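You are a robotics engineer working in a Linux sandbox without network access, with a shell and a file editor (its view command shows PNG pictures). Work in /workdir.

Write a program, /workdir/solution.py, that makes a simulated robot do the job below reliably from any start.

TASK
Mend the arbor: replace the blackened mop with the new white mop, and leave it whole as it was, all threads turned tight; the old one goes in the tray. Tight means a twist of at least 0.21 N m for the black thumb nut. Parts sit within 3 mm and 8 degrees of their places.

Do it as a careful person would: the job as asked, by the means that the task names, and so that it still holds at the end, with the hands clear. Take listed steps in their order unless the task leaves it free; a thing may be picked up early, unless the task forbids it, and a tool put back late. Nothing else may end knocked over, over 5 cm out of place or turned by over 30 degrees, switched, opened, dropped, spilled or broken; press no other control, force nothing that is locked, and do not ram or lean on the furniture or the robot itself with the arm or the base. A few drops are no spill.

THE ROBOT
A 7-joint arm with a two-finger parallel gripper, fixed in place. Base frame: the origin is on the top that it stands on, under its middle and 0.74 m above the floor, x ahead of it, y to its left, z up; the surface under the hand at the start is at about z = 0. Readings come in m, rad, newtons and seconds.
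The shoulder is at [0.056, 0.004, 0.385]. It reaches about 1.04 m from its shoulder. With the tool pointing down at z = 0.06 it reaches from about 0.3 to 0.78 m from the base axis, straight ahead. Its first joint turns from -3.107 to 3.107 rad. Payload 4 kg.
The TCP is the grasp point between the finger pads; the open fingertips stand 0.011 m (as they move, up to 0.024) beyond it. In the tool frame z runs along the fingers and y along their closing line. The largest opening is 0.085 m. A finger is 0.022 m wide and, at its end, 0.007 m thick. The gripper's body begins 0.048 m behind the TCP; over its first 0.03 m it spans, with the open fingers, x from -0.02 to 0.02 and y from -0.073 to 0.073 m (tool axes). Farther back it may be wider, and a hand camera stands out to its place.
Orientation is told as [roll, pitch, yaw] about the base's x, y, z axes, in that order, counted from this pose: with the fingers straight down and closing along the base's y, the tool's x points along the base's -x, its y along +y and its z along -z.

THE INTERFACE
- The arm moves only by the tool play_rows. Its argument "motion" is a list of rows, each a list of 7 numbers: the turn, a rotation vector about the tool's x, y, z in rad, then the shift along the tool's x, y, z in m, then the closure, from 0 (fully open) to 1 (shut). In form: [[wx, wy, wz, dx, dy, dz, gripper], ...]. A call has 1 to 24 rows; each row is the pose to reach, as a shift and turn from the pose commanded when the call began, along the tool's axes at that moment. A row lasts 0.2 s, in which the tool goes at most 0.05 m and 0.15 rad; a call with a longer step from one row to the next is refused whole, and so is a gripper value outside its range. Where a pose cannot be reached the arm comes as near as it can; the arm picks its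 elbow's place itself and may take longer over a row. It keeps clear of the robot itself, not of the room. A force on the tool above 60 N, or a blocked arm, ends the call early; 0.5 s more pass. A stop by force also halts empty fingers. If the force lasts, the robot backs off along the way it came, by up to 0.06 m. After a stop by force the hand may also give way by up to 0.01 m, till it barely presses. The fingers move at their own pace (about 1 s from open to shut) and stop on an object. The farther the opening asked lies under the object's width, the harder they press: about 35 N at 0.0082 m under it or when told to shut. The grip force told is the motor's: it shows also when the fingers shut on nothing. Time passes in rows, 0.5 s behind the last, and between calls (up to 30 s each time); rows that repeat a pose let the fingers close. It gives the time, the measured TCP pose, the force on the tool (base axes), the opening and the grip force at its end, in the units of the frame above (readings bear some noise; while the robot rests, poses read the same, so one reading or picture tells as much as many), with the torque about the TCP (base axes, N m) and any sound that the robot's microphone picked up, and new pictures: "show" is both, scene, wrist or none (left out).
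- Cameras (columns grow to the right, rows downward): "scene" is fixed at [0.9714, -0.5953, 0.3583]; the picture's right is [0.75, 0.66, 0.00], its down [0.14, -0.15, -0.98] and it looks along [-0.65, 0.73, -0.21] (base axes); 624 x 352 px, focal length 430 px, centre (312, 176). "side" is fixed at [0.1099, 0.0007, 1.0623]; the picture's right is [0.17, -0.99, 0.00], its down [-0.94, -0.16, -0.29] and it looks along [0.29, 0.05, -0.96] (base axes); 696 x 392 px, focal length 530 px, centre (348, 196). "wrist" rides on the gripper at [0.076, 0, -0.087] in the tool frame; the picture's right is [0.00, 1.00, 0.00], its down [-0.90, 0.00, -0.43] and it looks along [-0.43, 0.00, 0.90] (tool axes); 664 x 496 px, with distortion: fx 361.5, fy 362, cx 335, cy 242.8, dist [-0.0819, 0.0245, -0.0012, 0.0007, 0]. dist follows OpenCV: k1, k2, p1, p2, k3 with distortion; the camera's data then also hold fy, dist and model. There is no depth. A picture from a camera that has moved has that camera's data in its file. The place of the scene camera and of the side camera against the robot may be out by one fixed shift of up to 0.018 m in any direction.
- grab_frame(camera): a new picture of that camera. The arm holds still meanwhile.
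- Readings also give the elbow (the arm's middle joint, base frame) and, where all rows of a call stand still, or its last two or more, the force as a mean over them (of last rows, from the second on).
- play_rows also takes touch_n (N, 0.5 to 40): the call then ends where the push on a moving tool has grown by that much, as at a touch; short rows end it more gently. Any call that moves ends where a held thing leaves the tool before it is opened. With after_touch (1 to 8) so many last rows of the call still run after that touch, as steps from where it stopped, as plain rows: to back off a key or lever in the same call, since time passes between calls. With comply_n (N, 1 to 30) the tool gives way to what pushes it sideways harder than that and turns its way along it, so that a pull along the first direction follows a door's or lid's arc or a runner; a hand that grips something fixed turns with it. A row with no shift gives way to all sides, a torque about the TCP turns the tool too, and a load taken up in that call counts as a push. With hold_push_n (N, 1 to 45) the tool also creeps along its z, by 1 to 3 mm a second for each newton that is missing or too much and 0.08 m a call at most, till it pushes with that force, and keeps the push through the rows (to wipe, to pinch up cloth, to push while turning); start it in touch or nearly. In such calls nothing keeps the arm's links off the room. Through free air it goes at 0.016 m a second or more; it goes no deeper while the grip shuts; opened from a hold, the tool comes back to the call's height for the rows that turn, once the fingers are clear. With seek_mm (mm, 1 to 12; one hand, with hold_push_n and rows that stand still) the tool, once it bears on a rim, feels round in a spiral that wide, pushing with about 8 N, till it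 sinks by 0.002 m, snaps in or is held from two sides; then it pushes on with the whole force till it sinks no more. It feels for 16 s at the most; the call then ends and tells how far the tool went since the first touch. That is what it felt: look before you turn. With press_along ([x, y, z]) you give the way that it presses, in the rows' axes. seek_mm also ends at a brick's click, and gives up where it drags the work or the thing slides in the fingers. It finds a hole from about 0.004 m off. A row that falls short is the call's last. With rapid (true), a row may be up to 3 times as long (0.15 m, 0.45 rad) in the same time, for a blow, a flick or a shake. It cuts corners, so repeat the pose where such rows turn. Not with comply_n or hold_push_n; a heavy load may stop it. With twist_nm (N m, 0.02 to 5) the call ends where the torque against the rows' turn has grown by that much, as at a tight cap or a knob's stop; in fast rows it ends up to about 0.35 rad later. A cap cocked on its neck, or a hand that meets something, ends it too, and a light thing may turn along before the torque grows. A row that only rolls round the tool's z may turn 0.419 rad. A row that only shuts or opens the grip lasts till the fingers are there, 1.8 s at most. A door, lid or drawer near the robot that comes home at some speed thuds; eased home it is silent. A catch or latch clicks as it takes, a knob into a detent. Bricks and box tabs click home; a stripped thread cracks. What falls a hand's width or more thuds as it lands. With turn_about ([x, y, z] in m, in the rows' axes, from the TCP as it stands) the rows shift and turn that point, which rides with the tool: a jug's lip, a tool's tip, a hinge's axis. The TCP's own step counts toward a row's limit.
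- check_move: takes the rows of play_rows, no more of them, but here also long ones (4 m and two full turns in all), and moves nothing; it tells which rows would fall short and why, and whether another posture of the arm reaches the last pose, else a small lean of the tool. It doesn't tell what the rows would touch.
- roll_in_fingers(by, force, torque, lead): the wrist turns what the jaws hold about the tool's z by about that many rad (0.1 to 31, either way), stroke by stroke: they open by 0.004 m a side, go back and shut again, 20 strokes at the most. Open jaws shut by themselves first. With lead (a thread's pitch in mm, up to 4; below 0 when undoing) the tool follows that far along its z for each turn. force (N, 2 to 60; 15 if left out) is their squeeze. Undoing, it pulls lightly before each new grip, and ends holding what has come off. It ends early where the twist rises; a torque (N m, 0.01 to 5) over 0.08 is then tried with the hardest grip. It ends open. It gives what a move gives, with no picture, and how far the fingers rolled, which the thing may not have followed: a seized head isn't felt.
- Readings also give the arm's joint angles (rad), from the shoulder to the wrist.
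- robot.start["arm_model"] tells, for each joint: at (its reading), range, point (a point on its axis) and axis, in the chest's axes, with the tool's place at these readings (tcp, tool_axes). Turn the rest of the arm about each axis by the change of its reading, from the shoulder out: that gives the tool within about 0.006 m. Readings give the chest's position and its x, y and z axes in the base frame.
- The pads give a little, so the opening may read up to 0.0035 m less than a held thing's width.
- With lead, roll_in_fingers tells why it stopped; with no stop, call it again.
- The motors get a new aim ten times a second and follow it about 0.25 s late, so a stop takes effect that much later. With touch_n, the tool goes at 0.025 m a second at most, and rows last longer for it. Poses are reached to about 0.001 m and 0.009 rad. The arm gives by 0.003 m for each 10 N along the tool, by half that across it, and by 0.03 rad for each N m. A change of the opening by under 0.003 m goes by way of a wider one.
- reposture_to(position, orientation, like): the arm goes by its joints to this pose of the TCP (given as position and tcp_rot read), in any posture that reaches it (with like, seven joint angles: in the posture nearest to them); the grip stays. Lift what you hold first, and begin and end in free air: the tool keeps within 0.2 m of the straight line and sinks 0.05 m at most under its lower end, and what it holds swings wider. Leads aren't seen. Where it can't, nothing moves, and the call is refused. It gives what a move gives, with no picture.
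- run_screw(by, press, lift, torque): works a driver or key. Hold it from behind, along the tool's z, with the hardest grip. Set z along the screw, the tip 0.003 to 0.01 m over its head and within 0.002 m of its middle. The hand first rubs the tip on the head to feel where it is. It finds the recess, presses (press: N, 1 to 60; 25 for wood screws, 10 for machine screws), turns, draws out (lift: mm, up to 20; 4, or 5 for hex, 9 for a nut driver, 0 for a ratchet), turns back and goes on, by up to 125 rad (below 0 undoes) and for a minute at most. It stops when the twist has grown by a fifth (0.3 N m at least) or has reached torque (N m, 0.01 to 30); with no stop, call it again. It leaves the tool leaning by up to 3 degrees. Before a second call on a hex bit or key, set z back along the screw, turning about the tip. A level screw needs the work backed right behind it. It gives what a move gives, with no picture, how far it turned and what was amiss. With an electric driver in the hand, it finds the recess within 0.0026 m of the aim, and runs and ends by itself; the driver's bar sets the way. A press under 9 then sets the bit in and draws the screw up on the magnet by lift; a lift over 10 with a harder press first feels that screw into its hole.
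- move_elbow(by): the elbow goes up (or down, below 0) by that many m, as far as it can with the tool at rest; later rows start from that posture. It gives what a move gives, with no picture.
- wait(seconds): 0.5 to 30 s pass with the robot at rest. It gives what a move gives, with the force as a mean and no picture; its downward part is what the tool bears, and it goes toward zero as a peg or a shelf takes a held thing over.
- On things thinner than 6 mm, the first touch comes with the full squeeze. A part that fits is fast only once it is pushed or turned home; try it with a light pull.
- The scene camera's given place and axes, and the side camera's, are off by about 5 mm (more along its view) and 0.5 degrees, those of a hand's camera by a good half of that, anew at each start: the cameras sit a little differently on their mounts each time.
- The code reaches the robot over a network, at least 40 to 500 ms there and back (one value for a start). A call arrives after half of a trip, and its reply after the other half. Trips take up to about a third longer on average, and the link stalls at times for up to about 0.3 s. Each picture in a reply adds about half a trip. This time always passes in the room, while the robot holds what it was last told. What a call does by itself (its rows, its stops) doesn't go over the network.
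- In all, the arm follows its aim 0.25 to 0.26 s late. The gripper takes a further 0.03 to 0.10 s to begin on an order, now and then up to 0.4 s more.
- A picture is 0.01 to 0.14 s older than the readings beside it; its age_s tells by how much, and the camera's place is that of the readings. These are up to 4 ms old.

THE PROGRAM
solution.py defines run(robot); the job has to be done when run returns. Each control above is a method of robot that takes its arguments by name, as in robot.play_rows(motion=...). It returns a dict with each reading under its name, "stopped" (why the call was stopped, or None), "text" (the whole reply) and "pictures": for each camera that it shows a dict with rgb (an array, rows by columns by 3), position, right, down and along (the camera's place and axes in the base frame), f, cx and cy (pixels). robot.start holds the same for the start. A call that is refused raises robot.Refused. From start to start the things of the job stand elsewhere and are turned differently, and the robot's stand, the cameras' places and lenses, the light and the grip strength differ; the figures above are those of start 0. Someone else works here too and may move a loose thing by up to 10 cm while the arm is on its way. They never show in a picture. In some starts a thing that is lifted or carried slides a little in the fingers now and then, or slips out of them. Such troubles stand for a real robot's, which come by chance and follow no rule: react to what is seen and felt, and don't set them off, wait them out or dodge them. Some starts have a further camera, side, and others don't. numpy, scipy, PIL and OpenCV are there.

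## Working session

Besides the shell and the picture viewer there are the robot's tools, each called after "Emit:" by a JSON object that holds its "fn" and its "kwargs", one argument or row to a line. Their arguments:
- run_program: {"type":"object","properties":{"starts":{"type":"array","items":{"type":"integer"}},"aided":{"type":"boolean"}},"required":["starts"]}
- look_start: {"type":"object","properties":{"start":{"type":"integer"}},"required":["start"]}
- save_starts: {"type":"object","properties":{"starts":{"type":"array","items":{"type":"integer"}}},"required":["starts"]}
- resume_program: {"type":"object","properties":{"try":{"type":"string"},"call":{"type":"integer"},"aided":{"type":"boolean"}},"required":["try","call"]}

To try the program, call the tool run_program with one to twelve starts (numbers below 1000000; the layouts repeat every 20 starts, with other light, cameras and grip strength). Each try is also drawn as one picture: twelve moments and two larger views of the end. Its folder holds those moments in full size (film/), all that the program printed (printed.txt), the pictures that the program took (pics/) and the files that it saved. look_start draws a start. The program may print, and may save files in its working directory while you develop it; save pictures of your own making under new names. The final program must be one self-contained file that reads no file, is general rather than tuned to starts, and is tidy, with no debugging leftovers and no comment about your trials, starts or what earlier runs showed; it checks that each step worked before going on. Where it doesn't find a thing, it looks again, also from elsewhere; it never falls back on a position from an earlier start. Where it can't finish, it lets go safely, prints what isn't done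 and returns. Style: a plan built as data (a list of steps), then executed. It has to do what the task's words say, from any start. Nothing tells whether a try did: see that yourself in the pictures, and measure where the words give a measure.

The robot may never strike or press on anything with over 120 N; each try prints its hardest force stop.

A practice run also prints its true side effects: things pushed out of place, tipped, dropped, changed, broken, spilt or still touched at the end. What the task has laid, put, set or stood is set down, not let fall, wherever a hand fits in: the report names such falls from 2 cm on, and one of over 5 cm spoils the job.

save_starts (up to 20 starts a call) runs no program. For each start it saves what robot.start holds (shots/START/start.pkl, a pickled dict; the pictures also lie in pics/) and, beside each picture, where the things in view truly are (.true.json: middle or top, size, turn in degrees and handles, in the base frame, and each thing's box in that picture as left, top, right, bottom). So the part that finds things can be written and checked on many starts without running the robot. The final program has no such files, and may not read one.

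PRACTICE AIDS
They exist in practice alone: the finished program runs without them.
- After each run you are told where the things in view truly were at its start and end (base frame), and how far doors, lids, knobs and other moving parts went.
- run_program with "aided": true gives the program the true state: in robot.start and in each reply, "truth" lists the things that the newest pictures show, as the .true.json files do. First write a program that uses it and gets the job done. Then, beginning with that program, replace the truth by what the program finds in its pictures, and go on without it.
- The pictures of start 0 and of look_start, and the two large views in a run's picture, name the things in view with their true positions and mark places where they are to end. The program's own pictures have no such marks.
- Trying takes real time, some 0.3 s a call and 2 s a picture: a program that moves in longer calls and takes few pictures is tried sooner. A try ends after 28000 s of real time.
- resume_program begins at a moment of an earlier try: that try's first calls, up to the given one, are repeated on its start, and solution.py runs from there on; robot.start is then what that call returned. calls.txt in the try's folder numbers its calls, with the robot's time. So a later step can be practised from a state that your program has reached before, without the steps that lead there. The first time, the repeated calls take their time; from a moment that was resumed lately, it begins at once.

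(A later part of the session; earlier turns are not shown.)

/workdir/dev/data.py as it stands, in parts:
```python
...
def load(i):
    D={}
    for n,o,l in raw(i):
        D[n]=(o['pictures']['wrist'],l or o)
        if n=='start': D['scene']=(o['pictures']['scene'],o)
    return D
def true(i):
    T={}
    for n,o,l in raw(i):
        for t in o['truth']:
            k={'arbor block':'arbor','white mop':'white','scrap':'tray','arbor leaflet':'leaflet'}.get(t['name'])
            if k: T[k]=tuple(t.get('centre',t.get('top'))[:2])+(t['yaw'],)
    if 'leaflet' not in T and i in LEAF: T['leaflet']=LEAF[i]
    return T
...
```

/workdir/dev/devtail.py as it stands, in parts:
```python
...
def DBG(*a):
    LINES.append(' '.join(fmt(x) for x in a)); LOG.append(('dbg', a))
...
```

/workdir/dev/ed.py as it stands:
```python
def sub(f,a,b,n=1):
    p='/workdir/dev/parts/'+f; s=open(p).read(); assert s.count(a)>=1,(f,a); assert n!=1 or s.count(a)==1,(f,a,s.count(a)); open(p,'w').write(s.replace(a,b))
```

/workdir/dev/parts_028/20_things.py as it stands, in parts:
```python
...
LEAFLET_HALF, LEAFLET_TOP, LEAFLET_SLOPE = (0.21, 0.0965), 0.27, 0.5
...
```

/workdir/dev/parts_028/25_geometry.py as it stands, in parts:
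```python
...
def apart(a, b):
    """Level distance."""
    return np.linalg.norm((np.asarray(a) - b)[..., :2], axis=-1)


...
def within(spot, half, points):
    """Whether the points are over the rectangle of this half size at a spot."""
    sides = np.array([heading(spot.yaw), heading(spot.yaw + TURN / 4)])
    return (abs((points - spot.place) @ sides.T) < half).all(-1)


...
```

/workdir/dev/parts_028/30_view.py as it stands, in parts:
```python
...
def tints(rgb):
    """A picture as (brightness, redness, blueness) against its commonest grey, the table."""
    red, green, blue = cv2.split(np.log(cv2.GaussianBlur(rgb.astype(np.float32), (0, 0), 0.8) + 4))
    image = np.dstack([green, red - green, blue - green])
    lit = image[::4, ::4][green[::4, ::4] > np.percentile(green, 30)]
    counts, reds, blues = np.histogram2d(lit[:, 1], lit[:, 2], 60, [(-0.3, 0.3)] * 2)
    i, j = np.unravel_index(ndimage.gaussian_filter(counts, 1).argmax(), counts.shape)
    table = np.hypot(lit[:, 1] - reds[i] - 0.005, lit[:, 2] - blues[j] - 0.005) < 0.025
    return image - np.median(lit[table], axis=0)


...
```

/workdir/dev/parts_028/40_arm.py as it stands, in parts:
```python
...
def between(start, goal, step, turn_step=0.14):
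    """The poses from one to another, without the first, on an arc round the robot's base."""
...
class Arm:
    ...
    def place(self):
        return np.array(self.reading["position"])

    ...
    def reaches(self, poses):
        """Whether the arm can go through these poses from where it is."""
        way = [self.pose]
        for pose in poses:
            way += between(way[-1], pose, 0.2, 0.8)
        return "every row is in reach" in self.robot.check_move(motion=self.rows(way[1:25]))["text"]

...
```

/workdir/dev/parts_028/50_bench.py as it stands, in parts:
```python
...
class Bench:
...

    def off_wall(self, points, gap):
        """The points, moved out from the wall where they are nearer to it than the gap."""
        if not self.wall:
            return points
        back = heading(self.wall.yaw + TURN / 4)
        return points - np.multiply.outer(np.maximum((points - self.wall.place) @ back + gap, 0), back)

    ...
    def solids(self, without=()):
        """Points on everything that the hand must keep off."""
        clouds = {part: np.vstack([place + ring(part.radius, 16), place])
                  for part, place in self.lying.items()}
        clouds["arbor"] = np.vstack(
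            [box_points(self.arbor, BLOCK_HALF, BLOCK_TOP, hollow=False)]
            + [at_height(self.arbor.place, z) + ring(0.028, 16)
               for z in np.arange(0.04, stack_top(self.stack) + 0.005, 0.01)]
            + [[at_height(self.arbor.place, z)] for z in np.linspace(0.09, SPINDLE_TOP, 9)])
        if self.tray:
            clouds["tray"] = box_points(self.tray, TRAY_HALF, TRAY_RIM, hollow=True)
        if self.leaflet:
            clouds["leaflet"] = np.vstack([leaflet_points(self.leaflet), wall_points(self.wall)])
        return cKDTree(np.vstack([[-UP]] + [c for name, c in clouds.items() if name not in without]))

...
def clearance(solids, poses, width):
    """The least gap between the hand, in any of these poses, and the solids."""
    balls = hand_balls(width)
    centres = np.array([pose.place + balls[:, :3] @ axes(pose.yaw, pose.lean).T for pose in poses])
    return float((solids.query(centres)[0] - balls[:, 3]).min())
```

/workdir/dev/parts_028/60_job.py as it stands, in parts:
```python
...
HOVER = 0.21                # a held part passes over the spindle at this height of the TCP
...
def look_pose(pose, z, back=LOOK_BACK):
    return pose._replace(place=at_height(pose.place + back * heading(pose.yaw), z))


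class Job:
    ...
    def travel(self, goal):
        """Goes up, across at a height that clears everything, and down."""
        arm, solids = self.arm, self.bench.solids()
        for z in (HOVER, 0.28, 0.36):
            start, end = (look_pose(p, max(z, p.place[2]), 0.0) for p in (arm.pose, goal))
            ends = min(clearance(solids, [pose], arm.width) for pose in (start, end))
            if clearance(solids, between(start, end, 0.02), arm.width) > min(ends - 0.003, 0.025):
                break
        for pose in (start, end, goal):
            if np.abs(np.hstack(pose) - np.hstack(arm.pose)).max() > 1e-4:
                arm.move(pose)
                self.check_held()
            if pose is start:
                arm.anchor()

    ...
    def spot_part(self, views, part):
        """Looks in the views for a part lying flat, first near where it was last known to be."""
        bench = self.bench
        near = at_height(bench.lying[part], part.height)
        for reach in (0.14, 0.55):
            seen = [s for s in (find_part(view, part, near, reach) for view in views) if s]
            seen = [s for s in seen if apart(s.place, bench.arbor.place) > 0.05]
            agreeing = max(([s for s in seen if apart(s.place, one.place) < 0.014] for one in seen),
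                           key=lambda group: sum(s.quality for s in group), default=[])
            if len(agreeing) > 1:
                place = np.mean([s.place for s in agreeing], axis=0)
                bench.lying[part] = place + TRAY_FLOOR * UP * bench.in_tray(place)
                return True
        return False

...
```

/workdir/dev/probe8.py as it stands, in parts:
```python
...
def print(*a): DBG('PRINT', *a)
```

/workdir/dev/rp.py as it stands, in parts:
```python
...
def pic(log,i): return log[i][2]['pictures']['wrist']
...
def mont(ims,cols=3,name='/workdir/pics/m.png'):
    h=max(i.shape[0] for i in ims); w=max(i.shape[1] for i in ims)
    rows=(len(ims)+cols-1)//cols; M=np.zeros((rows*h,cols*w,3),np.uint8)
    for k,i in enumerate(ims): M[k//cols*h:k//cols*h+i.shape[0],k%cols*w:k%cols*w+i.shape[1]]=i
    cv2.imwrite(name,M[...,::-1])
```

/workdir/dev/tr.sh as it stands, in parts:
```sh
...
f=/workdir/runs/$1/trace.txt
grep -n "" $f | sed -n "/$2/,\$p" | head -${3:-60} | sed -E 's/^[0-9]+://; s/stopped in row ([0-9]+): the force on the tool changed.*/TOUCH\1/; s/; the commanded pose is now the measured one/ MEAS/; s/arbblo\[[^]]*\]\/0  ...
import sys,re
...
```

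```bash
cd /workdir; cat dev/ed.py; python - <<'EOF'
import sys; sys.path.insert(0,'dev')
from ed import sub
sub('30_view.py','''    """A picture as (brightness, redness, blueness) against its commonest grey, the table."""''',
'''    """A picture as (brightness, redness, blueness) against the table, its coolest common colour."""''')
sub('30_view.py','''    i, j = np.unravel_index(ndimage.gaussian_filter(counts, 1).argmax(), counts.shape)
''','''    counts = ndimage.gaussian_filter(counts, 1)
    votes = counts * (counts > 0.1 * counts.max()) * np.exp(30 * blues[1:])
    i, j = np.unravel_index(votes.argmax(), votes.shape)
''')
sub('50_bench.py','''    def off_wall(self, points, gap):''','''    def off_leaflet(self, points):
        """Whether the points are clear of the leaflet, whose drawings look like the parts."""
        return not self.leaflet or ~within(self.leaflet, LEAFLET_HALF, points)

    def off_wall(self, points, gap):''')
sub('50_bench.py','''        if self.leaflet:
            likely &= ~within(self.leaflet, LEAFLET_HALF, cells)
        return cells[likely]''','''        return cells[likely & self.off_leaflet(cells)]''')
sub('60_job.py','''            seen = [s for s in seen if apart(s.place, bench.arbor.place) > 0.05]
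''','''            seen = [s for s in seen if apart(s.place, bench.arbor.place) > 0.05
                    and bench.off_leaflet(s.place)]
''')
sub('60_job.py','''        """Goes up, across at a height that clears everything, and down."""
        arm, solids = self.arm, self.bench.solids()
        for z in (HOVER, 0.28, 0.36):
            start, end = (look_pose(p, max(z, p.place[2]), 0.0) for p in (arm.pose, goal))
            ends = min(clearance(solids, [pose], arm.width) for pose in (start, end))
            if clearance(solids, between(start, end, 0.02), arm.width) > min(ends - 0.003, 0.025):
                break
''','''        """Goes up, across by the lowest way that is free and in reach, and down."""
        arm, solids = self.arm, self.bench.solids()
        for heights in sorted(product((HOVER, 0.28, 0.36), repeat=2), key=sum):
            start, end = (look_pose(p, max(z, p.place[2]), 0.0) for p, z in zip((arm.pose, goal), heights))
            ends = min(clearance(solids, [pose], arm.width) for pose in (start, end))
            if (clearance(solids, between(start, end, 0.02), arm.width) > min(ends - 0.003, 0.025)
                    and (max(heights) == HOVER or arm.reaches([start, end]))):
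                break
        if max(heights) > HOVER: DBG('heights', heights)  # DEV
''')
EOF
dev/build.sh dev; python - <<'EOF'
import sys; sys.path.insert(0,'/workdir/dev')
import pickle, numpy as np
T=pickle.load(open('/workdir/dev/true.pkl','rb'))
for i in (T if isinstance(T,dict) else range(len(T))):
    t=T[i]
    if i==0: print(t)
    break
EOF
sed -n 1,30p dev/data.py
```

```text
def sub(f,a,b,n=1):
    p='/workdir/dev/parts/'+f; s=open(p).read(); assert s.count(a)>=1,(f,a); assert n!=1 or s.count(a)==1,(f,a,s.count(a)); open(p,'w').write(s.replace(a,b))
1452 solution.py
{'arbor': (0.392, 0.18, 30.0), 'white': (0.421, 0.053, 167.0), 'tray': (0.608, 0.025, -44.0), 'leaflet': (0.214, 0.374, 0.0)}
import pickle,glob,numpy as np
LEAF={0:(.214,.374,0),1:(.776,-.152,161),2:(.282,.256,-15),3:(.646,.367,-128),4:(.264,.55,2),5:(.36,.265,10),6:(.385,.231,0),8:(.495,.124,-43),9:(.319,.549,5),10:(.156,.341,9),11:(.813,.111,-136),13:(.811,.238,-139),14:(.262,.304,-4),15:(.299,.394,13),16:(.266,.375,11),17:(.151,.328,1),18:(-.01,.492,40),19:(.807,-.295,-175)}
def raw(i): return pickle.load(open(glob.glob('/workdir/runs/00[89]_start%d/log.pkl'%(20+i))[0],'rb'))
def load(i):
    D={}
    for n,o,l in raw(i):
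        D[n]=(o['pictures']['wrist'],l or o)
        if n=='start': D['scene']=(o['pictures']['scene'],o)
    return D
def true(i):
    T={}
    for n,o,l in raw(i):
        for t in o['truth']:
            k={'arbor block':'arbor','white mop':'white','scrap':'tray','arbor leaflet':'leaflet'}.get(t['name'])
            if k: T[k]=tuple(t.get('centre',t.get('top'))[:2])+(t['yaw'],)
    if 'leaflet' not in T and i in LEAF: T['leaflet']=LEAF[i]
    return T
TRUE=pickle.load(open('/workdir/dev/true.pkl','rb')) if glob.glob('/workdir/dev/true.pkl') else None
```

```bash
cd /workdir; python - <<'EOF'
import pickle, numpy as np
T=pickle.load(open('/workdir/dev/true.pkl','rb'))
for i in range(20):
    t=T[i]
    if 'leaflet' not in t: print(i,'-'); continue
    x,y,a=t['leaflet']; a=np.radians(a); R=np.array([[np.cos(a),np.sin(a)],[-np.sin(a),np.cos(a)]])
    o=[]
    for k in ('white','arbor','tray'):
        p=R@(np.array(t[k][:2])-[x,y]); d=np.linalg.norm(np.maximum(abs(p)-[.21,.0965],0)); o.append('%s gap %.3f r %.2f'%(k,d,np.hypot(*t[k][:2])))
    print(i,' | '.join(o))
EOF
```

```text
0 white gap 0.225 r 0.42 | arbor gap 0.098 r 0.43 | tray gap 0.312 r 0.61
1 white gap 0.134 r 0.49 | arbor gap 0.097 r 0.65 | tray gap 0.301 r 0.48
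2 white gap 0.126 r 0.53 | arbor gap 0.159 r 0.65 | tray gap 0.361 r 0.84
3 white gap 0.201 r 0.49 | arbor gap 0.146 r 0.67 | tray gap 0.360 r 0.32
4 white gap 0.209 r 0.65 | arbor gap 0.161 r 0.53 | tray gap 0.394 r 0.67
5 white gap 0.256 r 0.69 | arbor gap 0.162 r 0.53 | tray gap 0.337 r 0.83
6 white gap 0.210 r 0.66 | arbor gap 0.107 r 0.49 | tray gap 0.351 r 0.86
7 -
8 white gap 0.271 r 0.62 | arbor gap 0.147 r 0.46 | tray gap 0.252 r 0.77
9 white gap 0.358 r 0.59 | arbor gap 0.125 r 0.61 | tray gap 0.205 r 0.77
10 white gap 0.341 r 0.58 | arbor gap 0.170 r 0.45 | tray gap 0.456 r 0.58
11 white gap 0.084 r 0.55 | arbor gap 0.127 r 0.66 | tray gap 0.206 r 0.45
12 -
13 white gap 0.106 r 0.51 | arbor gap 0.171 r 0.64 | tray gap 0.195 r 0.47
14 white gap 0.366 r 0.65 | arbor gap 0.111 r 0.53 | tray gap 0.289 r 0.72
15 white gap 0.326 r 0.69 | arbor gap 0.109 r 0.68 | tray gap 0.340 r 0.85
16 white gap 0.110 r 0.46 | arbor gap 0.252 r 0.46 | tray gap 0.334 r 0.73
17 white gap 0.169 r 0.51 | arbor gap 0.137 r 0.59 | tray gap 0.307 r 0.54
18 white gap 0.144 r 0.42 | arbor gap 0.294 r 0.45 | tray gap 0.143 r 0.61
19 white gap 0.384 r 0.38 | arbor gap 0.118 r 0.68 | tray gap 0.271 r 0.36
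```

Emit:
{"fn": "run_program", "kwargs": {
  "starts": [152,140,141,142,143,144,145,146,147,148,149,150]
}}

```text
start 152: the program ran to its end; ended at 563 s after 356 calls; force stops 0; side effects: none; picture: runs/030_start152/film.png
truly, at the start (base frame, m): arbor block middle [0.372, 0.268, 0.083], turned 22.0 degrees; yellow sisal mop middle [0.372, 0.268, 0.062], turned 22.0 degrees; white mop middle [0.313, 0.402, 0.008], turned 37.0 degrees; red felt mop middle [0.372, 0.268, 0.128], turned 22.0 degrees; steel flange middle [0.372, 0.268, 0.14], turned 22.0 degrees; black thumb nut middle [0.372, 0.268, 0.152], turned 22.0 degrees; blackened mop middle [0.372, 0.268, 0.095], turned 22.0 degrees; scrap top [0.563, 0.585, 0.004], turned 34.0 degrees; arbor leaflet middle [-0.063, 0.376, 0.133], turned 40.0 degrees
truly, at the end (base frame, m): arbor block middle [0.372, 0.268, 0.083], turned 22.0 degrees; yellow sisal mop middle [0.372, 0.268, 0.062], turned 21.0 degrees; white mop middle [0.372, 0.268, 0.095], turned 20.0 degrees; red felt mop middle [0.371, 0.268, 0.128], turned 18.0 degrees; steel flange middle [0.371, 0.268, 0.14], turned 20.0 degrees; black thumb nut middle [0.372, 0.268, 0.152], turned 48.0 degrees; blackened mop middle [0.564, 0.592, 0.012], turned 169.0 degrees; scrap top [0.563, 0.585, 0.004], turned 34.0 degrees
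put the white mop on: the white mop has slid in the fingers
Done: the white mop is on, the nut is tight and the blackened mop is in the tray.
real 575 s

start 140: the program ran to its end; ended at 499 s after 317 calls; force stops 0; side effects: none; picture: runs/030_start140/film.png
truly, at the start (base frame, m): arbor block middle [0.392, 0.18, 0.083], turned 30.0 degrees; yellow sisal mop middle [0.392, 0.18, 0.062], turned 30.0 degrees; brass spacer middle [0.392, 0.18, 0.078], turned 30.0 degrees; white mop middle [0.421, 0.053, 0.008], turned 167.0 degrees; brass spacer middle [0.392, 0.18, 0.112], turned 30.0 degrees; red felt mop middle [0.392, 0.18, 0.128], turned 30.0 degrees; steel flange middle [0.392, 0.18, 0.14], turned 30.0 degrees; black thumb nut middle [0.392, 0.18, 0.152], turned 30.0 degrees; blackened mop middle [0.392, 0.18, 0.095], turned 30.0 degrees; scrap top [0.608, 0.025, 0.004], turned -44.0 degrees; arbor leaflet middle [0.214, 0.374, 0.133], turned 0.0 degrees; tray middle [0.608, 0.025, 0.013], turned -44.0 degrees
truly, at the end (base frame, m): arbor block middle [0.392, 0.179, 0.083], turned 30.0 degrees; yellow sisal mop middle [0.392, 0.179, 0.062], turned 29.0 degrees; brass spacer middle [0.392, 0.179, 0.078], turned 29.0 degrees; white mop middle [0.392, 0.179, 0.095], turned -161.0 degrees; brass spacer middle [0.392, 0.179, 0.112], turned 22.0 degrees; red felt mop middle [0.392, 0.179, 0.128], turned 26.0 degrees; steel flange middle [0.392, 0.179, 0.14], turned 25.0 degrees; black thumb nut middle [0.392, 0.179, 0.152], turned 62.0 degrees; blackened mop middle [0.612, 0.024, 0.012], turned 9.0 degrees; scrap top [0.608, 0.025, 0.004], turned -44.0 degrees; arbor leaflet middle [0.214, 0.374, 0.133], turned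 0.0 degrees
Done: the white mop is on, the nut is tight and the blackened mop is in the tray.
real 518 s

start 141: the program ran to its end; ended at 584 s after 308 calls; force stops 0; side effects: none; picture: runs/030_start141/film.png
truly, at the start (base frame, m): arbor block middle [0.646, 0.097, 0.083], turned 177.0 degrees; steel flange middle [0.646, 0.097, 0.05], turned 177.0 degrees; yellow sisal mop middle [0.646, 0.097, 0.062], turned 177.0 degrees; brass spacer middle [0.646, 0.097, 0.078], turned 177.0 degrees; white mop middle [0.487, 0.064, 0.008], turned -157.0 degrees; brass spacer middle [0.646, 0.097, 0.112], turned 177.0 degrees; red felt mop middle [0.646, 0.097, 0.128], turned 177.0 degrees; steel flange middle [0.646, 0.097, 0.14], turned 177.0 degrees; black thumb nut middle [0.646, 0.097, 0.152], turned 177.0 degrees; blackened mop middle [0.646, 0.097, 0.095], turned 177.0 degrees; scrap top [0.413, 0.236, 0.004], turned 170.0 degrees
truly, at the end (base frame, m): arbor block middle [0.646, 0.097, 0.083], turned 177.0 degrees; steel flange middle [0.646, 0.097, 0.05], turned 177.0 degrees; yellow sisal mop middle [0.646, 0.097, 0.062], turned 177.0 degrees; brass spacer middle [0.646, 0.097, 0.078], turned 177.0 degrees; white mop middle [0.646, 0.097, 0.095], turned -154.0 degrees; brass spacer middle [0.645, 0.097, 0.112], turned 176.0 degrees; red felt mop middle [0.645, 0.098, 0.128], turned 173.0 degrees; steel flange middle [0.645, 0.097, 0.14], turned 175.0 degrees; black thumb nut middle [0.646, 0.097, 0.152], turned -156.0 degrees; blackened mop middle [0.414, 0.231, 0.012], turned -162.0 degrees; scrap top [0.413, 0.236, 0.004], turned 170.0 degrees
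Done: the white mop is on, the nut is tight and the blackened mop is in the tray.
real 602 s

start 142: the program ran to its end; ended at 508 s after 307 calls; force stops 0; side effects: none; picture: runs/030_start142/film.png
truly, at the start (base frame, m): arbor block middle [0.633, 0.14, 0.083], turned 60.0 degrees; steel flange middle [0.633, 0.14, 0.05], turned 60.0 degrees; yellow sisal mop middle [0.633, 0.14, 0.062], turned 60.0 degrees; brass spacer middle [0.633, 0.14, 0.078], turned 60.0 degrees; white mop middle [0.525, 0.0, 0.008], turned 116.0 degrees; brass spacer middle [0.633, 0.14, 0.112], turned 60.0 degrees; red felt mop middle [0.633, 0.14, 0.128], turned 60.0 degrees; steel flange middle [0.633, 0.14, 0.14], turned 60.0 degrees; black thumb nut middle [0.633, 0.14, 0.152], turned 60.0 degrees; blackened mop middle [0.633, 0.14, 0.095], turned 60.0 degrees; scrap top [0.834, 0.108, 0.004], turned 22.0 degrees; arbor leaflet middle [0.282, 0.256, 0.133], turned -15.0 degrees
truly, at the end (base frame, m): arbor block middle [0.633, 0.14, 0.083], turned 60.0 degrees; steel flange middle [0.633, 0.14, 0.05], turned 60.0 degrees; yellow sisal mop middle [0.633, 0.14, 0.062], turned 60.0 degrees; brass spacer middle [0.633, 0.14, 0.078], turned 60.0 degrees; white mop middle [0.633, 0.14, 0.095], turned 126.0 degrees; brass spacer middle [0.633, 0.14, 0.112], turned 56.0 degrees; red felt mop middle [0.633, 0.14, 0.128], turned 55.0 degrees; steel flange middle [0.633, 0.14, 0.14], turned 45.0 degrees; black thumb nut middle [0.633, 0.14, 0.152], turned 88.0 degrees; blackened mop middle [0.837, 0.111, 0.012], turned -61.0 degrees; scrap top [0.834, 0.108, 0.004], turned 22.0 degrees
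Done: the white mop is on, the nut is tight and the blackened mop is in the tray.
real 535 s

start 143: the program ran to its end; ended at 720 s after 351 calls; force stops 0; side effects: none; picture: runs/030_start143/film.png
truly, at the start (base frame, m): arbor block middle [0.441, 0.499, 0.083], turned 178.0 degrees; yellow sisal mop middle [0.441, 0.499, 0.062], turned 178.0 degrees; white mop middle [0.288, 0.392, 0.008], turned 122.0 degrees; brass spacer middle [0.441, 0.499, 0.112], turned 178.0 degrees; red felt mop middle [0.441, 0.499, 0.128], turned 178.0 degrees; steel flange middle [0.441, 0.499, 0.14], turned 178.0 degrees; black thumb nut middle [0.441, 0.499, 0.152], turned 178.0 degrees; blackened mop middle [0.441, 0.499, 0.095], turned 178.0 degrees; scrap top [0.084, 0.31, 0.004], turned -139.0 degrees; tray middle [0.084, 0.31, 0.013], turned -139.0 degrees
truly, at the end (base frame, m): arbor block middle [0.44, 0.499, 0.083], turned 178.0 degrees; yellow sisal mop middle [0.44, 0.499, 0.062], turned 177.0 degrees; white mop middle [0.44, 0.499, 0.095], turned 103.0 degrees; red felt mop middle [0.441, 0.5, 0.128], turned 176.0 degrees; steel flange middle [0.44, 0.499, 0.14], turned 175.0 degrees; black thumb nut middle [0.44, 0.499, 0.152], turned -152.0 degrees; blackened mop middle [0.087, 0.307, 0.012], turned -157.0 degrees; scrap top [0.084, 0.31, 0.004], turned -139.0 degrees
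put the blackened mop in the tray: the arm fell short of a pose
put the blackened mop in the tray: it found no way there; nothing moved
put the white mop on: the fingers didn't close on the white mop
Done: the white mop is on, the nut is tight and the blackened mop is in the tray.
real 671 s

start 144: the program ran to its end; ended at 678 s after 375 calls; force stops 0; side effects: none; picture: runs/030_start144/film.png
truly, at the start (base frame, m): arbor block middle [0.442, 0.299, 0.083], turned -28.0 degrees; yellow sisal mop middle [0.442, 0.299, 0.062], turned -28.0 degrees; brass spacer middle [0.442, 0.299, 0.078], turned -28.0 degrees; white mop middle [0.584, 0.281, 0.008], turned 13.0 degrees; brass spacer middle [0.442, 0.299, 0.112], turned -28.0 degrees; red felt mop middle [0.442, 0.299, 0.128], turned -28.0 degrees; steel flange middle [0.442, 0.299, 0.14], turned -28.0 degrees; black thumb nut middle [0.442, 0.299, 0.152], turned -28.0 degrees; blackened mop middle [0.442, 0.299, 0.095], turned -28.0 degrees; scrap top [0.661, 0.112, 0.004], turned -71.0 degrees; tray middle [0.661, 0.112, 0.013], turned -71.0 degrees
truly, at the end (base frame, m): arbor block middle [0.442, 0.298, 0.083], turned -28.0 degrees; yellow sisal mop middle [0.442, 0.298, 0.062], turned -29.0 degrees; brass spacer middle [0.442, 0.298, 0.078], turned -29.0 degrees; white mop middle [0.442, 0.298, 0.095], turned 18.0 degrees; brass spacer middle [0.442, 0.298, 0.112], turned -33.0 degrees; red felt mop middle [0.442, 0.298, 0.128], turned -41.0 degrees; steel flange middle [0.442, 0.298, 0.14], turned -35.0 degrees; black thumb nut middle [0.442, 0.298, 0.152], turned 18.0 degrees; blackened mop middle [0.667, 0.11, 0.012], turned -52.0 degrees; scrap top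 [0.661, 0.112, 0.004], turned -71.0 degrees
lay the spacer aside: the arm stopped in row 8: the held thing left the tool; the commanded pose is now the measured one
put the nut back: the fingers didn't close on the thumb nut
Done: the white mop is on, the nut is tight and the blackened mop is in the tray.
real 661 s

start 145: the program ran to its end; ended at 525 s after 308 calls; force stops 0; side effects: none; picture: runs/030_start145/film.png
truly, at the start (base frame, m): arbor block middle [0.533, 0.033, 0.083], turned -68.0 degrees; steel flange middle [0.533, 0.033, 0.05], turned -68.0 degrees; yellow sisal mop middle [0.533, 0.033, 0.062], turned -68.0 degrees; brass spacer middle [0.533, 0.033, 0.078], turned -68.0 degrees; white mop middle [0.694, -0.025, 0.008], turned 17.0 degrees; brass spacer middle [0.533, 0.033, 0.112], turned -68.0 degrees; red felt mop middle [0.533, 0.033, 0.128], turned -68.0 degrees; steel flange middle [0.533, 0.033, 0.14], turned -68.0 degrees; black thumb nut middle [0.533, 0.033, 0.152], turned -68.0 degrees; blackened mop middle [0.533, 0.033, 0.095], turned -68.0 degrees; scrap top [0.828, -0.026, 0.004], turned -31.0 degrees
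truly, at the end (base frame, m): arbor block middle [0.532, 0.033, 0.083], turned -68.0 degrees; steel flange middle [0.532, 0.033, 0.05], turned -68.0 degrees; yellow sisal mop middle [0.532, 0.033, 0.062], turned -68.0 degrees; brass spacer middle [0.532, 0.033, 0.078], turned -68.0 degrees; white mop middle [0.532, 0.034, 0.095], turned 21.0 degrees; brass spacer middle [0.532, 0.034, 0.112], turned -70.0 degrees; red felt mop middle [0.532, 0.034, 0.128], turned -71.0 degrees; steel flange middle [0.532, 0.033, 0.14], turned -71.0 degrees; black thumb nut middle [0.532, 0.033, 0.152], turned -45.0 degrees; blackened mop middle [0.833, -0.026, 0.012], turned -73.0 degrees; scrap top [0.828, -0.026, 0.004], turned -31.0 degrees; arbor leaflet middle [0.36, 0.265, 0.133], turned 10.0 degrees
Done: the white mop is on, the nut is tight and the blackened mop is in the tray.
real 560 s

start 146: the program ran to its end; ended at 550 s after 313 calls; force stops 0; side effects: none; picture: runs/030_start146/film.png
truly, at the start (base frame, m): arbor block middle [0.485, 0.028, 0.083], turned 43.0 degrees; yellow sisal mop middle [0.485, 0.028, 0.062], turned 43.0 degrees; white mop middle [0.655, -0.067, 0.008], turned -112.0 degrees; red felt mop middle [0.485, 0.028, 0.128], turned 43.0 degrees; steel flange middle [0.485, 0.028, 0.14], turned 43.0 degrees; black thumb nut middle [0.485, 0.028, 0.152], turned 43.0 degrees; blackened mop middle [0.485, 0.028, 0.095], turned 43.0 degrees; scrap top [0.851, -0.105, 0.004], turned -40.0 degrees
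truly, at the end (base frame, m): arbor block middle [0.484, 0.028, 0.083], turned 43.0 degrees; yellow sisal mop middle [0.484, 0.028, 0.062], turned 43.0 degrees; white mop middle [0.484, 0.028, 0.095], turned -87.0 degrees; brass spacer middle [0.484, 0.028, 0.112], turned 40.0 degrees; red felt mop middle [0.485, 0.028, 0.128], turned 6.0 degrees; steel flange middle [0.485, 0.028, 0.14], turned 38.0 degrees; black thumb nut middle [0.484, 0.028, 0.152], turned 73.0 degrees; blackened mop middle [0.857, -0.106, 0.012], turned -87.0 degrees; scrap top [0.851, -0.105, 0.004], turned -40.0 degrees; arbor leaflet middle [0.385, 0.231, 0.133], turned 0.0 degrees
Done: the white mop is on, the nut is tight and the blackened mop is in the tray.
real 567 s

start 147: the program ran to its end; ended at 623 s after 373 calls; force stops 0; side effects: none; picture: runs/030_start147/film.png
truly, at the start (base frame, m): arbor block middle [0.593, 0.106, 0.083], turned 13.0 degrees; yellow sisal mop middle [0.593, 0.106, 0.062], turned 13.0 degrees; brass spacer middle [0.593, 0.106, 0.078], turned 13.0 degrees; white mop middle [0.576, -0.049, 0.008], turned -106.0 degrees; brass spacer middle [0.593, 0.106, 0.112], turned 13.0 degrees; red felt mop middle [0.593, 0.106, 0.128], turned 13.0 degrees; steel flange middle [0.593, 0.106, 0.14], turned 13.0 degrees; black thumb nut middle [0.593, 0.106, 0.152], turned 13.0 degrees; blackened mop middle [0.593, 0.106, 0.095], turned 13.0 degrees; scrap top [0.773, 0.03, 0.004], turned -8.0 degrees; arbor leaflet middle [0.209, 0.32, 0.133], turned -4.0 degrees
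truly, at the end (base frame, m): arbor block middle [0.592, 0.106, 0.083], turned 13.0 degrees; yellow sisal mop middle [0.592, 0.106, 0.062], turned 12.0 degrees; white mop middle [0.592, 0.106, 0.095], turned -95.0 degrees; brass spacer middle [0.592, 0.106, 0.112], turned 8.0 degrees; red felt mop middle [0.592, 0.106, 0.128], turned 10.0 degrees; steel flange middle [0.592, 0.106, 0.14], turned 6.0 degrees; black thumb nut middle [0.592, 0.106, 0.152], turned -66.0 degrees; blackened mop middle [0.776, 0.032, 0.012], turned 7.0 degrees; scrap top [0.774, 0.03, 0.004], turned -8.0 degrees
put the nut back: the arm stopped in row 5: the held thing left the tool; the commanded pose is now the measured one
Done: the white mop is on, the nut is tight and the blackened mop is in the tray.
real 624 s

start 148: the program ran to its end; ended at 587 s after 314 calls; force stops 0; side effects: none; picture: runs/030_start148/film.png
truly, at the start (base frame, m): arbor block middle [0.434, -0.152, 0.083], turned -119.0 degrees; steel flange middle [0.434, -0.152, 0.05], turned -119.0 degrees; yellow sisal mop middle [0.434, -0.152, 0.062], turned -119.0 degrees; brass spacer middle [0.434, -0.152, 0.078], turned -119.0 degrees; white mop middle [0.514, -0.352, 0.008], turned 36.0 degrees; brass spacer middle [0.434, -0.152, 0.112], turned -119.0 degrees; red felt mop middle [0.434, -0.152, 0.128], turned -119.0 degrees; steel flange middle [0.434, -0.152, 0.14], turned -119.0 degrees; black thumb nut middle [0.434, -0.152, 0.152], turned -119.0 degrees; blackened mop middle [0.434, -0.152, 0.095], turned -119.0 degrees; scrap top [0.704, -0.31, 0.004], turned -68.0 degrees
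truly, at the end (base frame, m): arbor block middle [0.434, -0.151, 0.083], turned -120.0 degrees; steel flange middle [0.434, -0.151, 0.05], turned -120.0 degrees; yellow sisal mop middle [0.434, -0.151, 0.062], turned -120.0 degrees; brass spacer middle [0.434, -0.151, 0.078], turned -120.0 degrees; white mop middle [0.434, -0.151, 0.095], turned 51.0 degrees; brass spacer middle [0.434, -0.15, 0.112], turned -127.0 degrees; red felt mop middle [0.435, -0.151, 0.128], turned -124.0 degrees; steel flange middle [0.434, -0.151, 0.14], turned -123.0 degrees; black thumb nut middle [0.434, -0.151, 0.152], turned -96.0 degrees; blackened mop middle [0.707, -0.314, 0.012], turned -124.0 degrees; scrap top [0.704, -0.31, 0.004], turned -68.0 degrees; arbor leaflet middle [0.495, 0.124, 0.133], turned -43.0 degrees
Done: the white mop is on, the nut is tight and the blackened mop is in the tray.
real 578 s

start 149: the program ran to its end; ended at 640 s after 392 calls; force stops 0; side effects: none; picture: runs/030_start149/film.png
truly, at the start (base frame, m): arbor block middle [0.503, 0.343, 0.083], turned -24.0 degrees; yellow sisal mop middle [0.503, 0.343, 0.062], turned -24.0 degrees; brass spacer middle [0.503, 0.343, 0.078], turned -24.0 degrees; white mop middle [0.574, 0.115, 0.008], turned -37.0 degrees; brass spacer middle [0.503, 0.343, 0.112], turned -24.0 degrees; red felt mop middle [0.503, 0.343, 0.128], turned -24.0 degrees; steel flange middle [0.503, 0.343, 0.14], turned -24.0 degrees; black thumb nut middle [0.503, 0.343, 0.152], turned -24.0 degrees; blackened mop middle [0.503, 0.343, 0.095], turned -24.0 degrees; scrap top [0.693, 0.339, 0.004], turned 8.0 degrees
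truly, at the end (base frame, m): arbor block middle [0.503, 0.343, 0.083], turned -24.0 degrees; yellow sisal mop middle [0.503, 0.343, 0.062], turned -25.0 degrees; brass spacer middle [0.503, 0.343, 0.078], turned -25.0 degrees; white mop middle [0.503, 0.343, 0.095], turned -14.0 degrees; brass spacer middle [0.503, 0.342, 0.112], turned -41.0 degrees; red felt mop middle [0.503, 0.343, 0.128], turned -26.0 degrees; steel flange middle [0.503, 0.343, 0.14], turned -30.0 degrees; black thumb nut middle [0.503, 0.343, 0.152], turned 86.0 degrees; blackened mop middle [0.697, 0.341, 0.012], turned -28.0 degrees; scrap top [0.695, 0.34, 0.004], turned 8.0 degrees; arbor leaflet middle [0.32, 0.549, 0.133], turned 5.0 degrees
put the nut back: the thumb nut isn't between the fingers
put the nut back: the fingers didn't close on the thumb nut
Done: the white mop is on, the nut is tight and the blackened mop is in the tray.
real 607 s

start 150: the program ran to its end; ended at 807 s after 466 calls; force stops 0; side effects: none; picture: runs/030_start150/film.png
truly, at the start (base frame, m): arbor block middle [0.43, 0.117, 0.083], turned 15.0 degrees; yellow sisal mop middle [0.43, 0.117, 0.062], turned 15.0 degrees; brass spacer middle [0.43, 0.117, 0.078], turned 15.0 degrees; white mop middle [0.584, 0.007, 0.008], turned -158.0 degrees; brass spacer middle [0.43, 0.117, 0.112], turned 15.0 degrees; red felt mop middle [0.43, 0.117, 0.128], turned 15.0 degrees; steel flange middle [0.43, 0.117, 0.14], turned 15.0 degrees; black thumb nut middle [0.43, 0.117, 0.152], turned 15.0 degrees; blackened mop middle [0.43, 0.117, 0.095], turned 15.0 degrees; scrap top [0.559, -0.14, 0.004], turned 76.0 degrees
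truly, at the end (base frame, m): arbor block middle [0.43, 0.117, 0.083], turned 15.0 degrees; yellow sisal mop middle [0.43, 0.117, 0.062], turned 15.0 degrees; brass spacer middle [0.43, 0.117, 0.078], turned 15.0 degrees; white mop middle [0.43, 0.117, 0.095], turned -144.0 degrees; brass spacer middle [0.53, 0.091, 0.01], turned 162.0 degrees; red felt mop middle [0.475, -0.024, 0.007], turned -11.0 degrees; steel flange middle [0.509, 0.243, 0.005], turned 25.0 degrees; black thumb nut middle [0.574, 0.146, 0.007], turned 177.0 degrees; blackened mop middle [0.561, -0.138, 0.012], turned -12.0 degrees; scrap top [0.559, -0.14, 0.004], turned 76.0 degrees; tray middle [0.559, -0.14, 0.013], turned 76.0 degrees
lay the nut aside: the arm stopped in row 2: the held thing left the tool; the commanded pose is now the measured one
put the spacer back: the fingers didn't close on the spacer
put the spacer back: the spacer isn't between the fingers
put the spacer back: the arm stopped in row 5: the held thing left the tool; the commanded pose is now the measured one
put the spacer back: the hand has no room or reach for the spacer
put the spacer back: the hand has no room or reach for the spacer
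put the spacer back: the hand has no room or reach for the spacer
put the spacer back: the hand has no room or reach for the spacer
put the spacer back: the hand has no room or reach for the spacer
Not done: put the spacer back; put the red mop back; put the flange back; put the nut back; tighten the nut; stand clear
real 626 s
```

```bash
cd /workdir; f=runs/030_start150/trace.txt; sed -n "/STEP put the spacer back/,\$p" $f | grep -v "^shape\|^part\|pic\[" | sed -E 's/stopped in row ([0-9]+): the force on the tool changed.*/TOUCH\1/; s/; the commanded pose is now the measured one/ MEAS/; s/ q[-0-9.,]+ / /; s/ M-?0\.0[0-9]//' | grep -v "0\.4[12][0-9]*\] y" | head -75 | cut -c1-150
```

```text
STEP put the spacer back
way spacer 0.030 0.000 0.000
221 381.0 play n6 p[0.5741,0.2152,0.2091] y-2.79 F[0.0, 0.3, 0.3] w0.0398  
222 382.2 play n3 p[0.5722,0.2147,0.0903] y-2.78 F[-0.4, -0.5, 0.3] w0.0398  
224 383.6 play n3 p[0.6,0.2258,0.0891] y-2.78 F[0.3, 1.4, -0.8] w0.0398  
225 384.7 play{'touch_n': 8} n1 p[0.5999,0.2259,0.0786] y-2.78 F[0.7, -0.8, 0.2] w0.0398  
226 387.5 play{'touch_n': 8} n11 p[0.5996,0.2264,0.029] y-2.78 F[-0.5, -0.5, -0.2] w0.0398  
227 388.8 play n1 p[0.5998,0.2264,0.029] y-2.78 F[0.5, -0.2, 0.6] w0.0101  
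PRINT put the spacer back: the fingers didn't close on the spacer
228 389.9 wait{'seconds': 0.5} n0 p[0.5998,0.2264,0.029] y-2.78 F[0.6, 0.0, 0.2] w0.0101  
229 390.9 play n1 p[0.5998,0.2264,0.029] y-2.78 F[-0.3, 0.1, -0.3] w0.0160  
230 396.3 play{'touch_n': 25} n24 p[0.6001,0.2266,0.1471] y-2.78 F[0.3, 0.3, -0.6] w0.0160  
231 399.5 play{'touch_n': 25} n13 p[0.5991,0.2268,0.2107] y-2.78 F[-0.4, 0.4, 0.6] w0.0160  
232 401.7 play n4 p[0.6006,0.2241,0.3487] y-2.78 F[-0.1, 0.8, 0.6] w0.0160  
way spacer 0.030 0.000 0.000
248 432.8 play n16 p[0.6448,0.2383,0.209] y-2.79 F[0.5, -0.1, -0.3] w0.0400  
249 434.0 play n3 p[0.6484,0.237,0.0899] y-2.79 F[0.5, 0.0, 0.1] w0.0400  
251 435.5 play n3 p[0.6742,0.2445,0.0893] y-2.79 F[-0.1, 0.4, -0.9] w0.0400  
252 436.5 play{'touch_n': 8} n1 p[0.674,0.244,0.0791] y-2.79 F[0.3, 0.6, -0.6] w0.0400  
253 439.4 play{'touch_n': 8} n11 p[0.6749,0.243,0.0285] y-2.79 F[-0.1, 0.6, 1.0] w0.0400  
254 440.6 play n1 p[0.6751,0.2431,0.0292] y-2.79 F[-0.1, -0.6, 0.1] w0.0216  
way spacer 0.030 -0.000 0.000
heights (0.21, 0.28)
258 442.9 play n5 p[0.6755,0.2439,0.2088] y-2.79 F[-0.1, -0.2, 0.3] w0.0101  ['heard: thud']
PRINT put the spacer back: the spacer isn't between the fingers
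259 444.0 wait{'seconds': 0.5} n0 p[0.6755,0.2441,0.2078] y-2.79 F[-0.5, -0.3, 0.0] w0.0101  
260 445.1 play n1 p[0.6755,0.2441,0.2078] y-2.79 F[0.2, 0.0, -0.2] w0.0220  
261 446.5 play n4 p[0.6315,0.2284,0.3509] y-2.79 F[1.8, -0.2, -1.3] w0.0220  
solid spacer [0.6779,0.2451,0.0091] [-0.0591,-0.0645,0.9962] 0.644
283 489.2 play n5 p[0.6218,0.2217,0.2545] y-1.19 F[0.4, 0.2, -0.5] w0.0220  
285 492.5 play n12 p[0.6211,0.2238,0.2604] y-2.80 F[-0.5, -0.6, 0.4] w0.0220  
287 495.7 play n12 p[0.6202,0.2241,0.2597] y1.89 F[-0.7, -0.7, -0.3] w0.0220  
solid spacer [0.6778,0.2447,0.0076] [-0.0235,-0.0423,0.9988] 0.726
way spacer 0.015 1.224 0.000
astray [0.6778,0.2447,0.0267] 4.712 0.000 0.000 0.000
290 502.3 play n21 p[0.6765,0.2445,0.2101] y-1.57 F[0.7, 0.5, -0.7] w0.0404  
291 503.1 play n1 p[0.6764,0.2444,0.2104] y-1.57 F[0.0, 0.3, 0.0] w0.0404  
292 509.1 play{'touch_n': 8} n12 p[0.6773,0.2428,0.0763] y-1.57 F[-0.3, -0.4, -0.3] w0.0404  
293 511.9 play{'touch_n': 8} n11 p[0.6774,0.2447,0.0265] y-1.57 F[0.1, 0.5, -0.2] w0.0404  
294 513.1 play n1 p[0.6774,0.2448,0.0268] y-1.57 F[-0.3, -0.4, 0.6] w0.0209  
295 518.5 play{'touch_n': 9} n24 p[0.678,0.2437,0.1454] y-1.57 F[0.0, -0.7, 0.2] w0.0209  
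296 521.8 play{'touch_n': 9} n13 p[0.6772,0.2448,0.2099] y-1.57 F[0.3, 0.1, -0.9] w0.0209  
way spacer 0.030 -0.001 0.000
298 525.1 play n11 p[0.51,0.0347,0.2122] y-3.07 F[0.5, 0.7, -1.3] w0.0209  
299 526.3 play n3 p[0.5091,0.0349,0.0925] y-3.07 F[0.6, -0.9, 0.9] w0.0209  
something 0.000
301 527.8 play n3 p[0.5549,0.0386,0.0905] y-3.07 F[-0.8, 0.0, -0.6] w0.0209  
302 528.8 play n2 p[0.5548,0.0393,0.0636] y-3.07 F[0.5, -0.5, -1.0] w0.0209  
303 531.2 play{'touch_n': 3} n10 p[0.5559,0.0371,0.0268] y-3.07 F[0.7, 0.1, 0.9] w0.0209 TOUCH9
304 532.4 play n1 p[0.5558,0.037,0.0267] y-3.08 F[0.6, 0.2, 0.3] w0.0341  
305 533.9 play n4 p[0.5565,0.0384,0.0911] y-3.08 F[0.0, 0.0, 0.8] w0.0341  
306 534.9 play n2 p[0.5251,0.036,0.0907] y-3.07 F[0.3, -1.0, -0.7] w0.0341  
way spacer 0.030 0.000 0.000
309 536.3 play n1 p[0.525,0.0358,0.0902] y-3.08 F[0.0, -0.2, -0.3] w0.0398  
310 537.1 play n1 p[0.525,0.0358,0.0902] y-3.08 F[-0.1, 0.4, 0.3] w0.0398  
312 538.6 play n3 p[0.5555,0.0383,0.0904] y-3.08 F[0.0, -0.5, -0.5] w0.0398  
313 539.6 play{'touch_n': 8} n1 p[0.555,0.0376,0.0793] y-3.08 F[-0.2, 0.6, -0.6] w0.0398  
314 542.5 play{'touch_n': 8} n11 p[0.5557,0.0369,0.0283] y-3.08 F[0.7, 1.0, 0.5] w0.0398  
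315 543.7 play n1 p[0.5558,0.0367,0.0288] y-3.08 F[0.2, -0.1, 0.4] w0.0207  
way spacer 0.030 -0.001 0.000
heights (0.21, 0.28)
319 546.2 play n5 p[0.5555,0.0393,0.2117] y-3.08 F[0.3, -0.3, -0.9] w0.0101 stopped in row 5: the held thing left the tool MEAS 
PRINT put the spacer back: the arm stopped in row 5: the held thing left the tool MEAS
320 547.3 wait{'seconds': 0.5} n0 p[0.5554,0.0393,0.2113] y-3.08 F[0.5, 0.3, -0.4] w0.0101  
321 548.4 play n1 p[0.5554,0.0393,0.2113] y-3.08 F[-0.3, 0.7, 0.6] w0.0220  
322 549.9 play n4 p[0.5526,0.0396,0.3508] y-3.07 F[-0.8, 0.6, 0.2] w0.0220  
solid spacer [0.5299,0.0912,0.0096] [-0.3295,-0.944,-0.0187] 0.572
344 590.6 play n5 p[0.5298,0.0906,0.2597] y-1.37 F[0.1, -0.1, 1.1] w0.0220  
346 593.8 play n12 p[0.5295,0.0903,0.2596] y-2.97 F[0.1, 0.5, 0.9] w0.0220  
348 597.2 play n12 p[0.5313,0.0913,0.2611] y1.71 F[0.5, 0.1, -0.5] w0.0220  
solid spacer [0.5301,0.0906,0.0091] [0.2892,0.9523,-0.0979] 0.624
PRINT put the spacer back: the hand has no room or reach for the spacer
350 599.6 wait{'seconds': 0.5} n0 p[0.5311,0.0913,0.2606] y1.71 F[-0.1, 1.0, -0.6] w0.0220  
351 600.6 play n1 p[0.5311,0.0913,0.2606] y1.71 F[0.2, 0.0, -0.3] w0.0281  
352 601.9 play n3 p[0.5324,0.0915,0.3494] y1.71 F[0.4, 0.2, -1.1] w0.0281  
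```

```bash
cd /workdir; f=runs/030_start143/trace.txt; sed -n "/STEP put the blackened/,/STEP put the white/p" $f | grep -v "^shape\|^part\|pic\[" | sed -E 's/stopped in row ([0-9]+): the force on the tool changed.*/TOUCH\1/; s/; the commanded pose is now the measured one/ MEAS/; s/ F\[[^]]*\] M-?0\.0[0-9]//' | sed -n '9,32p' | cut -c1-330
```

```text
141 294.2 play{'touch_n': 9} n20 p[0.4379,0.5002,0.2092] y2.79 q0.7,1.1,-1.9 w0.0550  
way blackened mop 0.030 -1.209 0.600
143 298.9 play n17 p[-0.0345,0.2965,0.2113] y-3.05 q0.9,1.3,-3.0 w0.0550  
145 301.9 play n7 p[0.0842,0.307,0.2092] y-3.05 q1.0,1.1,-2.9 w0.0550  
146 304.1 play n6 p[0.085,0.308,0.0629] y-3.05 q1.1,0.4,-3.1 w0.0550  
147 306.7 play{'touch_n': 3} n10 p[0.0839,0.3072,0.0278] y-3.05 q0.9,0.2,-3.0 w0.0550 TOUCH9
149 308.6 play n1 p[0.0848,0.3061,0.0278] y-3.05 q0.9,0.2,-3.0 w0.0665  
150 310.6 play n6 p[0.0847,0.3071,0.0897] y-3.05 q0.7,0.3,-2.7 w0.0665  
151 313.4 play n3 p[0.0863,0.3056,0.2115] y-3.05 q0.3,0.6,-2.1 w0.0665  
152 315.2 play n4 p[-0.0316,0.2961,0.2096] y-3.05 q0.2,0.9,-2.2 w0.0665  
154 319.1 play n5 p[-0.0434,0.4094,0.3407] y-3.05 q-0.4,1.2,-1.3 w0.0665  ["out of reach, approached as far as the arm can: row 5 (row 5: the arm would meet the robot's body; short by 0.012 m and 0.035 rad)"]
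PRINT put the blackened mop in the tray: the arm fell short of a pose
155 320.6 wait{'seconds': 0.5} n0 p[-0.0435,0.4094,0.3404] y-3.05 q-0.4,1.2,-1.3 w0.0665  
156 321.9 play n1 p[-0.0435,0.4094,0.3404] y-3.05 q-0.4,1.2,-1.3 w0.0721  
157 reposture_to REFUSED it found no way there; nothing moved
PRINT put the blackened mop in the tray: it found no way there; nothing moved
158 323.6 wait{'seconds': 0.5} n0 p[-0.0435,0.4094,0.3404] y-3.05 q-0.4,1.2,-1.3 w0.0721  
159 325.0 play n1 p[-0.0435,0.4095,0.3404] y-3.05 q-0.4,1.2,-1.3 w0.0787  
160 331.5 repo n0 p[0.3838,0.4344,0.4199] y-2.29 q-0.0,1.5,-0.1 w0.0787  
161 332.6 play n1 p[0.3835,0.4346,0.42] y-2.29 q-0.0,1.5,-0.1 w0.0787  
163 335.8 play n5 p[0.3838,0.4349,0.4204] y1.99 q-0.6,1.7,-1.7 w0.0787  
165 340.7 play n10 p[0.3841,0.4347,0.4204] y-0.29 q0.6,1.7,1.5 w0.0787  
STEP put the white mop on
```

```bash
cd /workdir; ls runs/030_start150/pics | tail -60 | grep png | tr '\n' ' '; grep -n "^34[5-9] pic" runs/030_start150/trace.txt; python - <<'EOF'
exec(open('/workdir/dev/rp.py').read())
log=load('030_start150')
import re
idx=[int(re.search(r'pic\[(\d+)\]',l).group(1)) for l in open('/workdir/runs/030_start150/trace.txt') if re.match(r'34[579] pic',l)]
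mont([pic(log,i)['rgb'][0:380,100:600] for i in idx],3)
EOF
```

```text
438_wrist.png 440_wrist.png 443_wrist.png 446_wrist.png 448_wrist.png 450_wrist.png 452_wrist.png 454_wrist.png 456_wrist.png 462_wrist.png 465_wrist.png 467_wrist.png 470_wrist.png 472_wrist.png 474_wrist.png 477_wrist.png 479_wrist.png 481_wrist.png 483_wrist.png 486_wrist.png 488_wrist.png 494_wrist.png 496_wrist.png 498_wrist.png 501_wrist.png 503_wrist.png 505_wrist.png 507_wrist.png 510_wrist.png 512_wrist.png 494:345 pic[520] 
496:347 pic[522] 
498:349 pic[524] 
```

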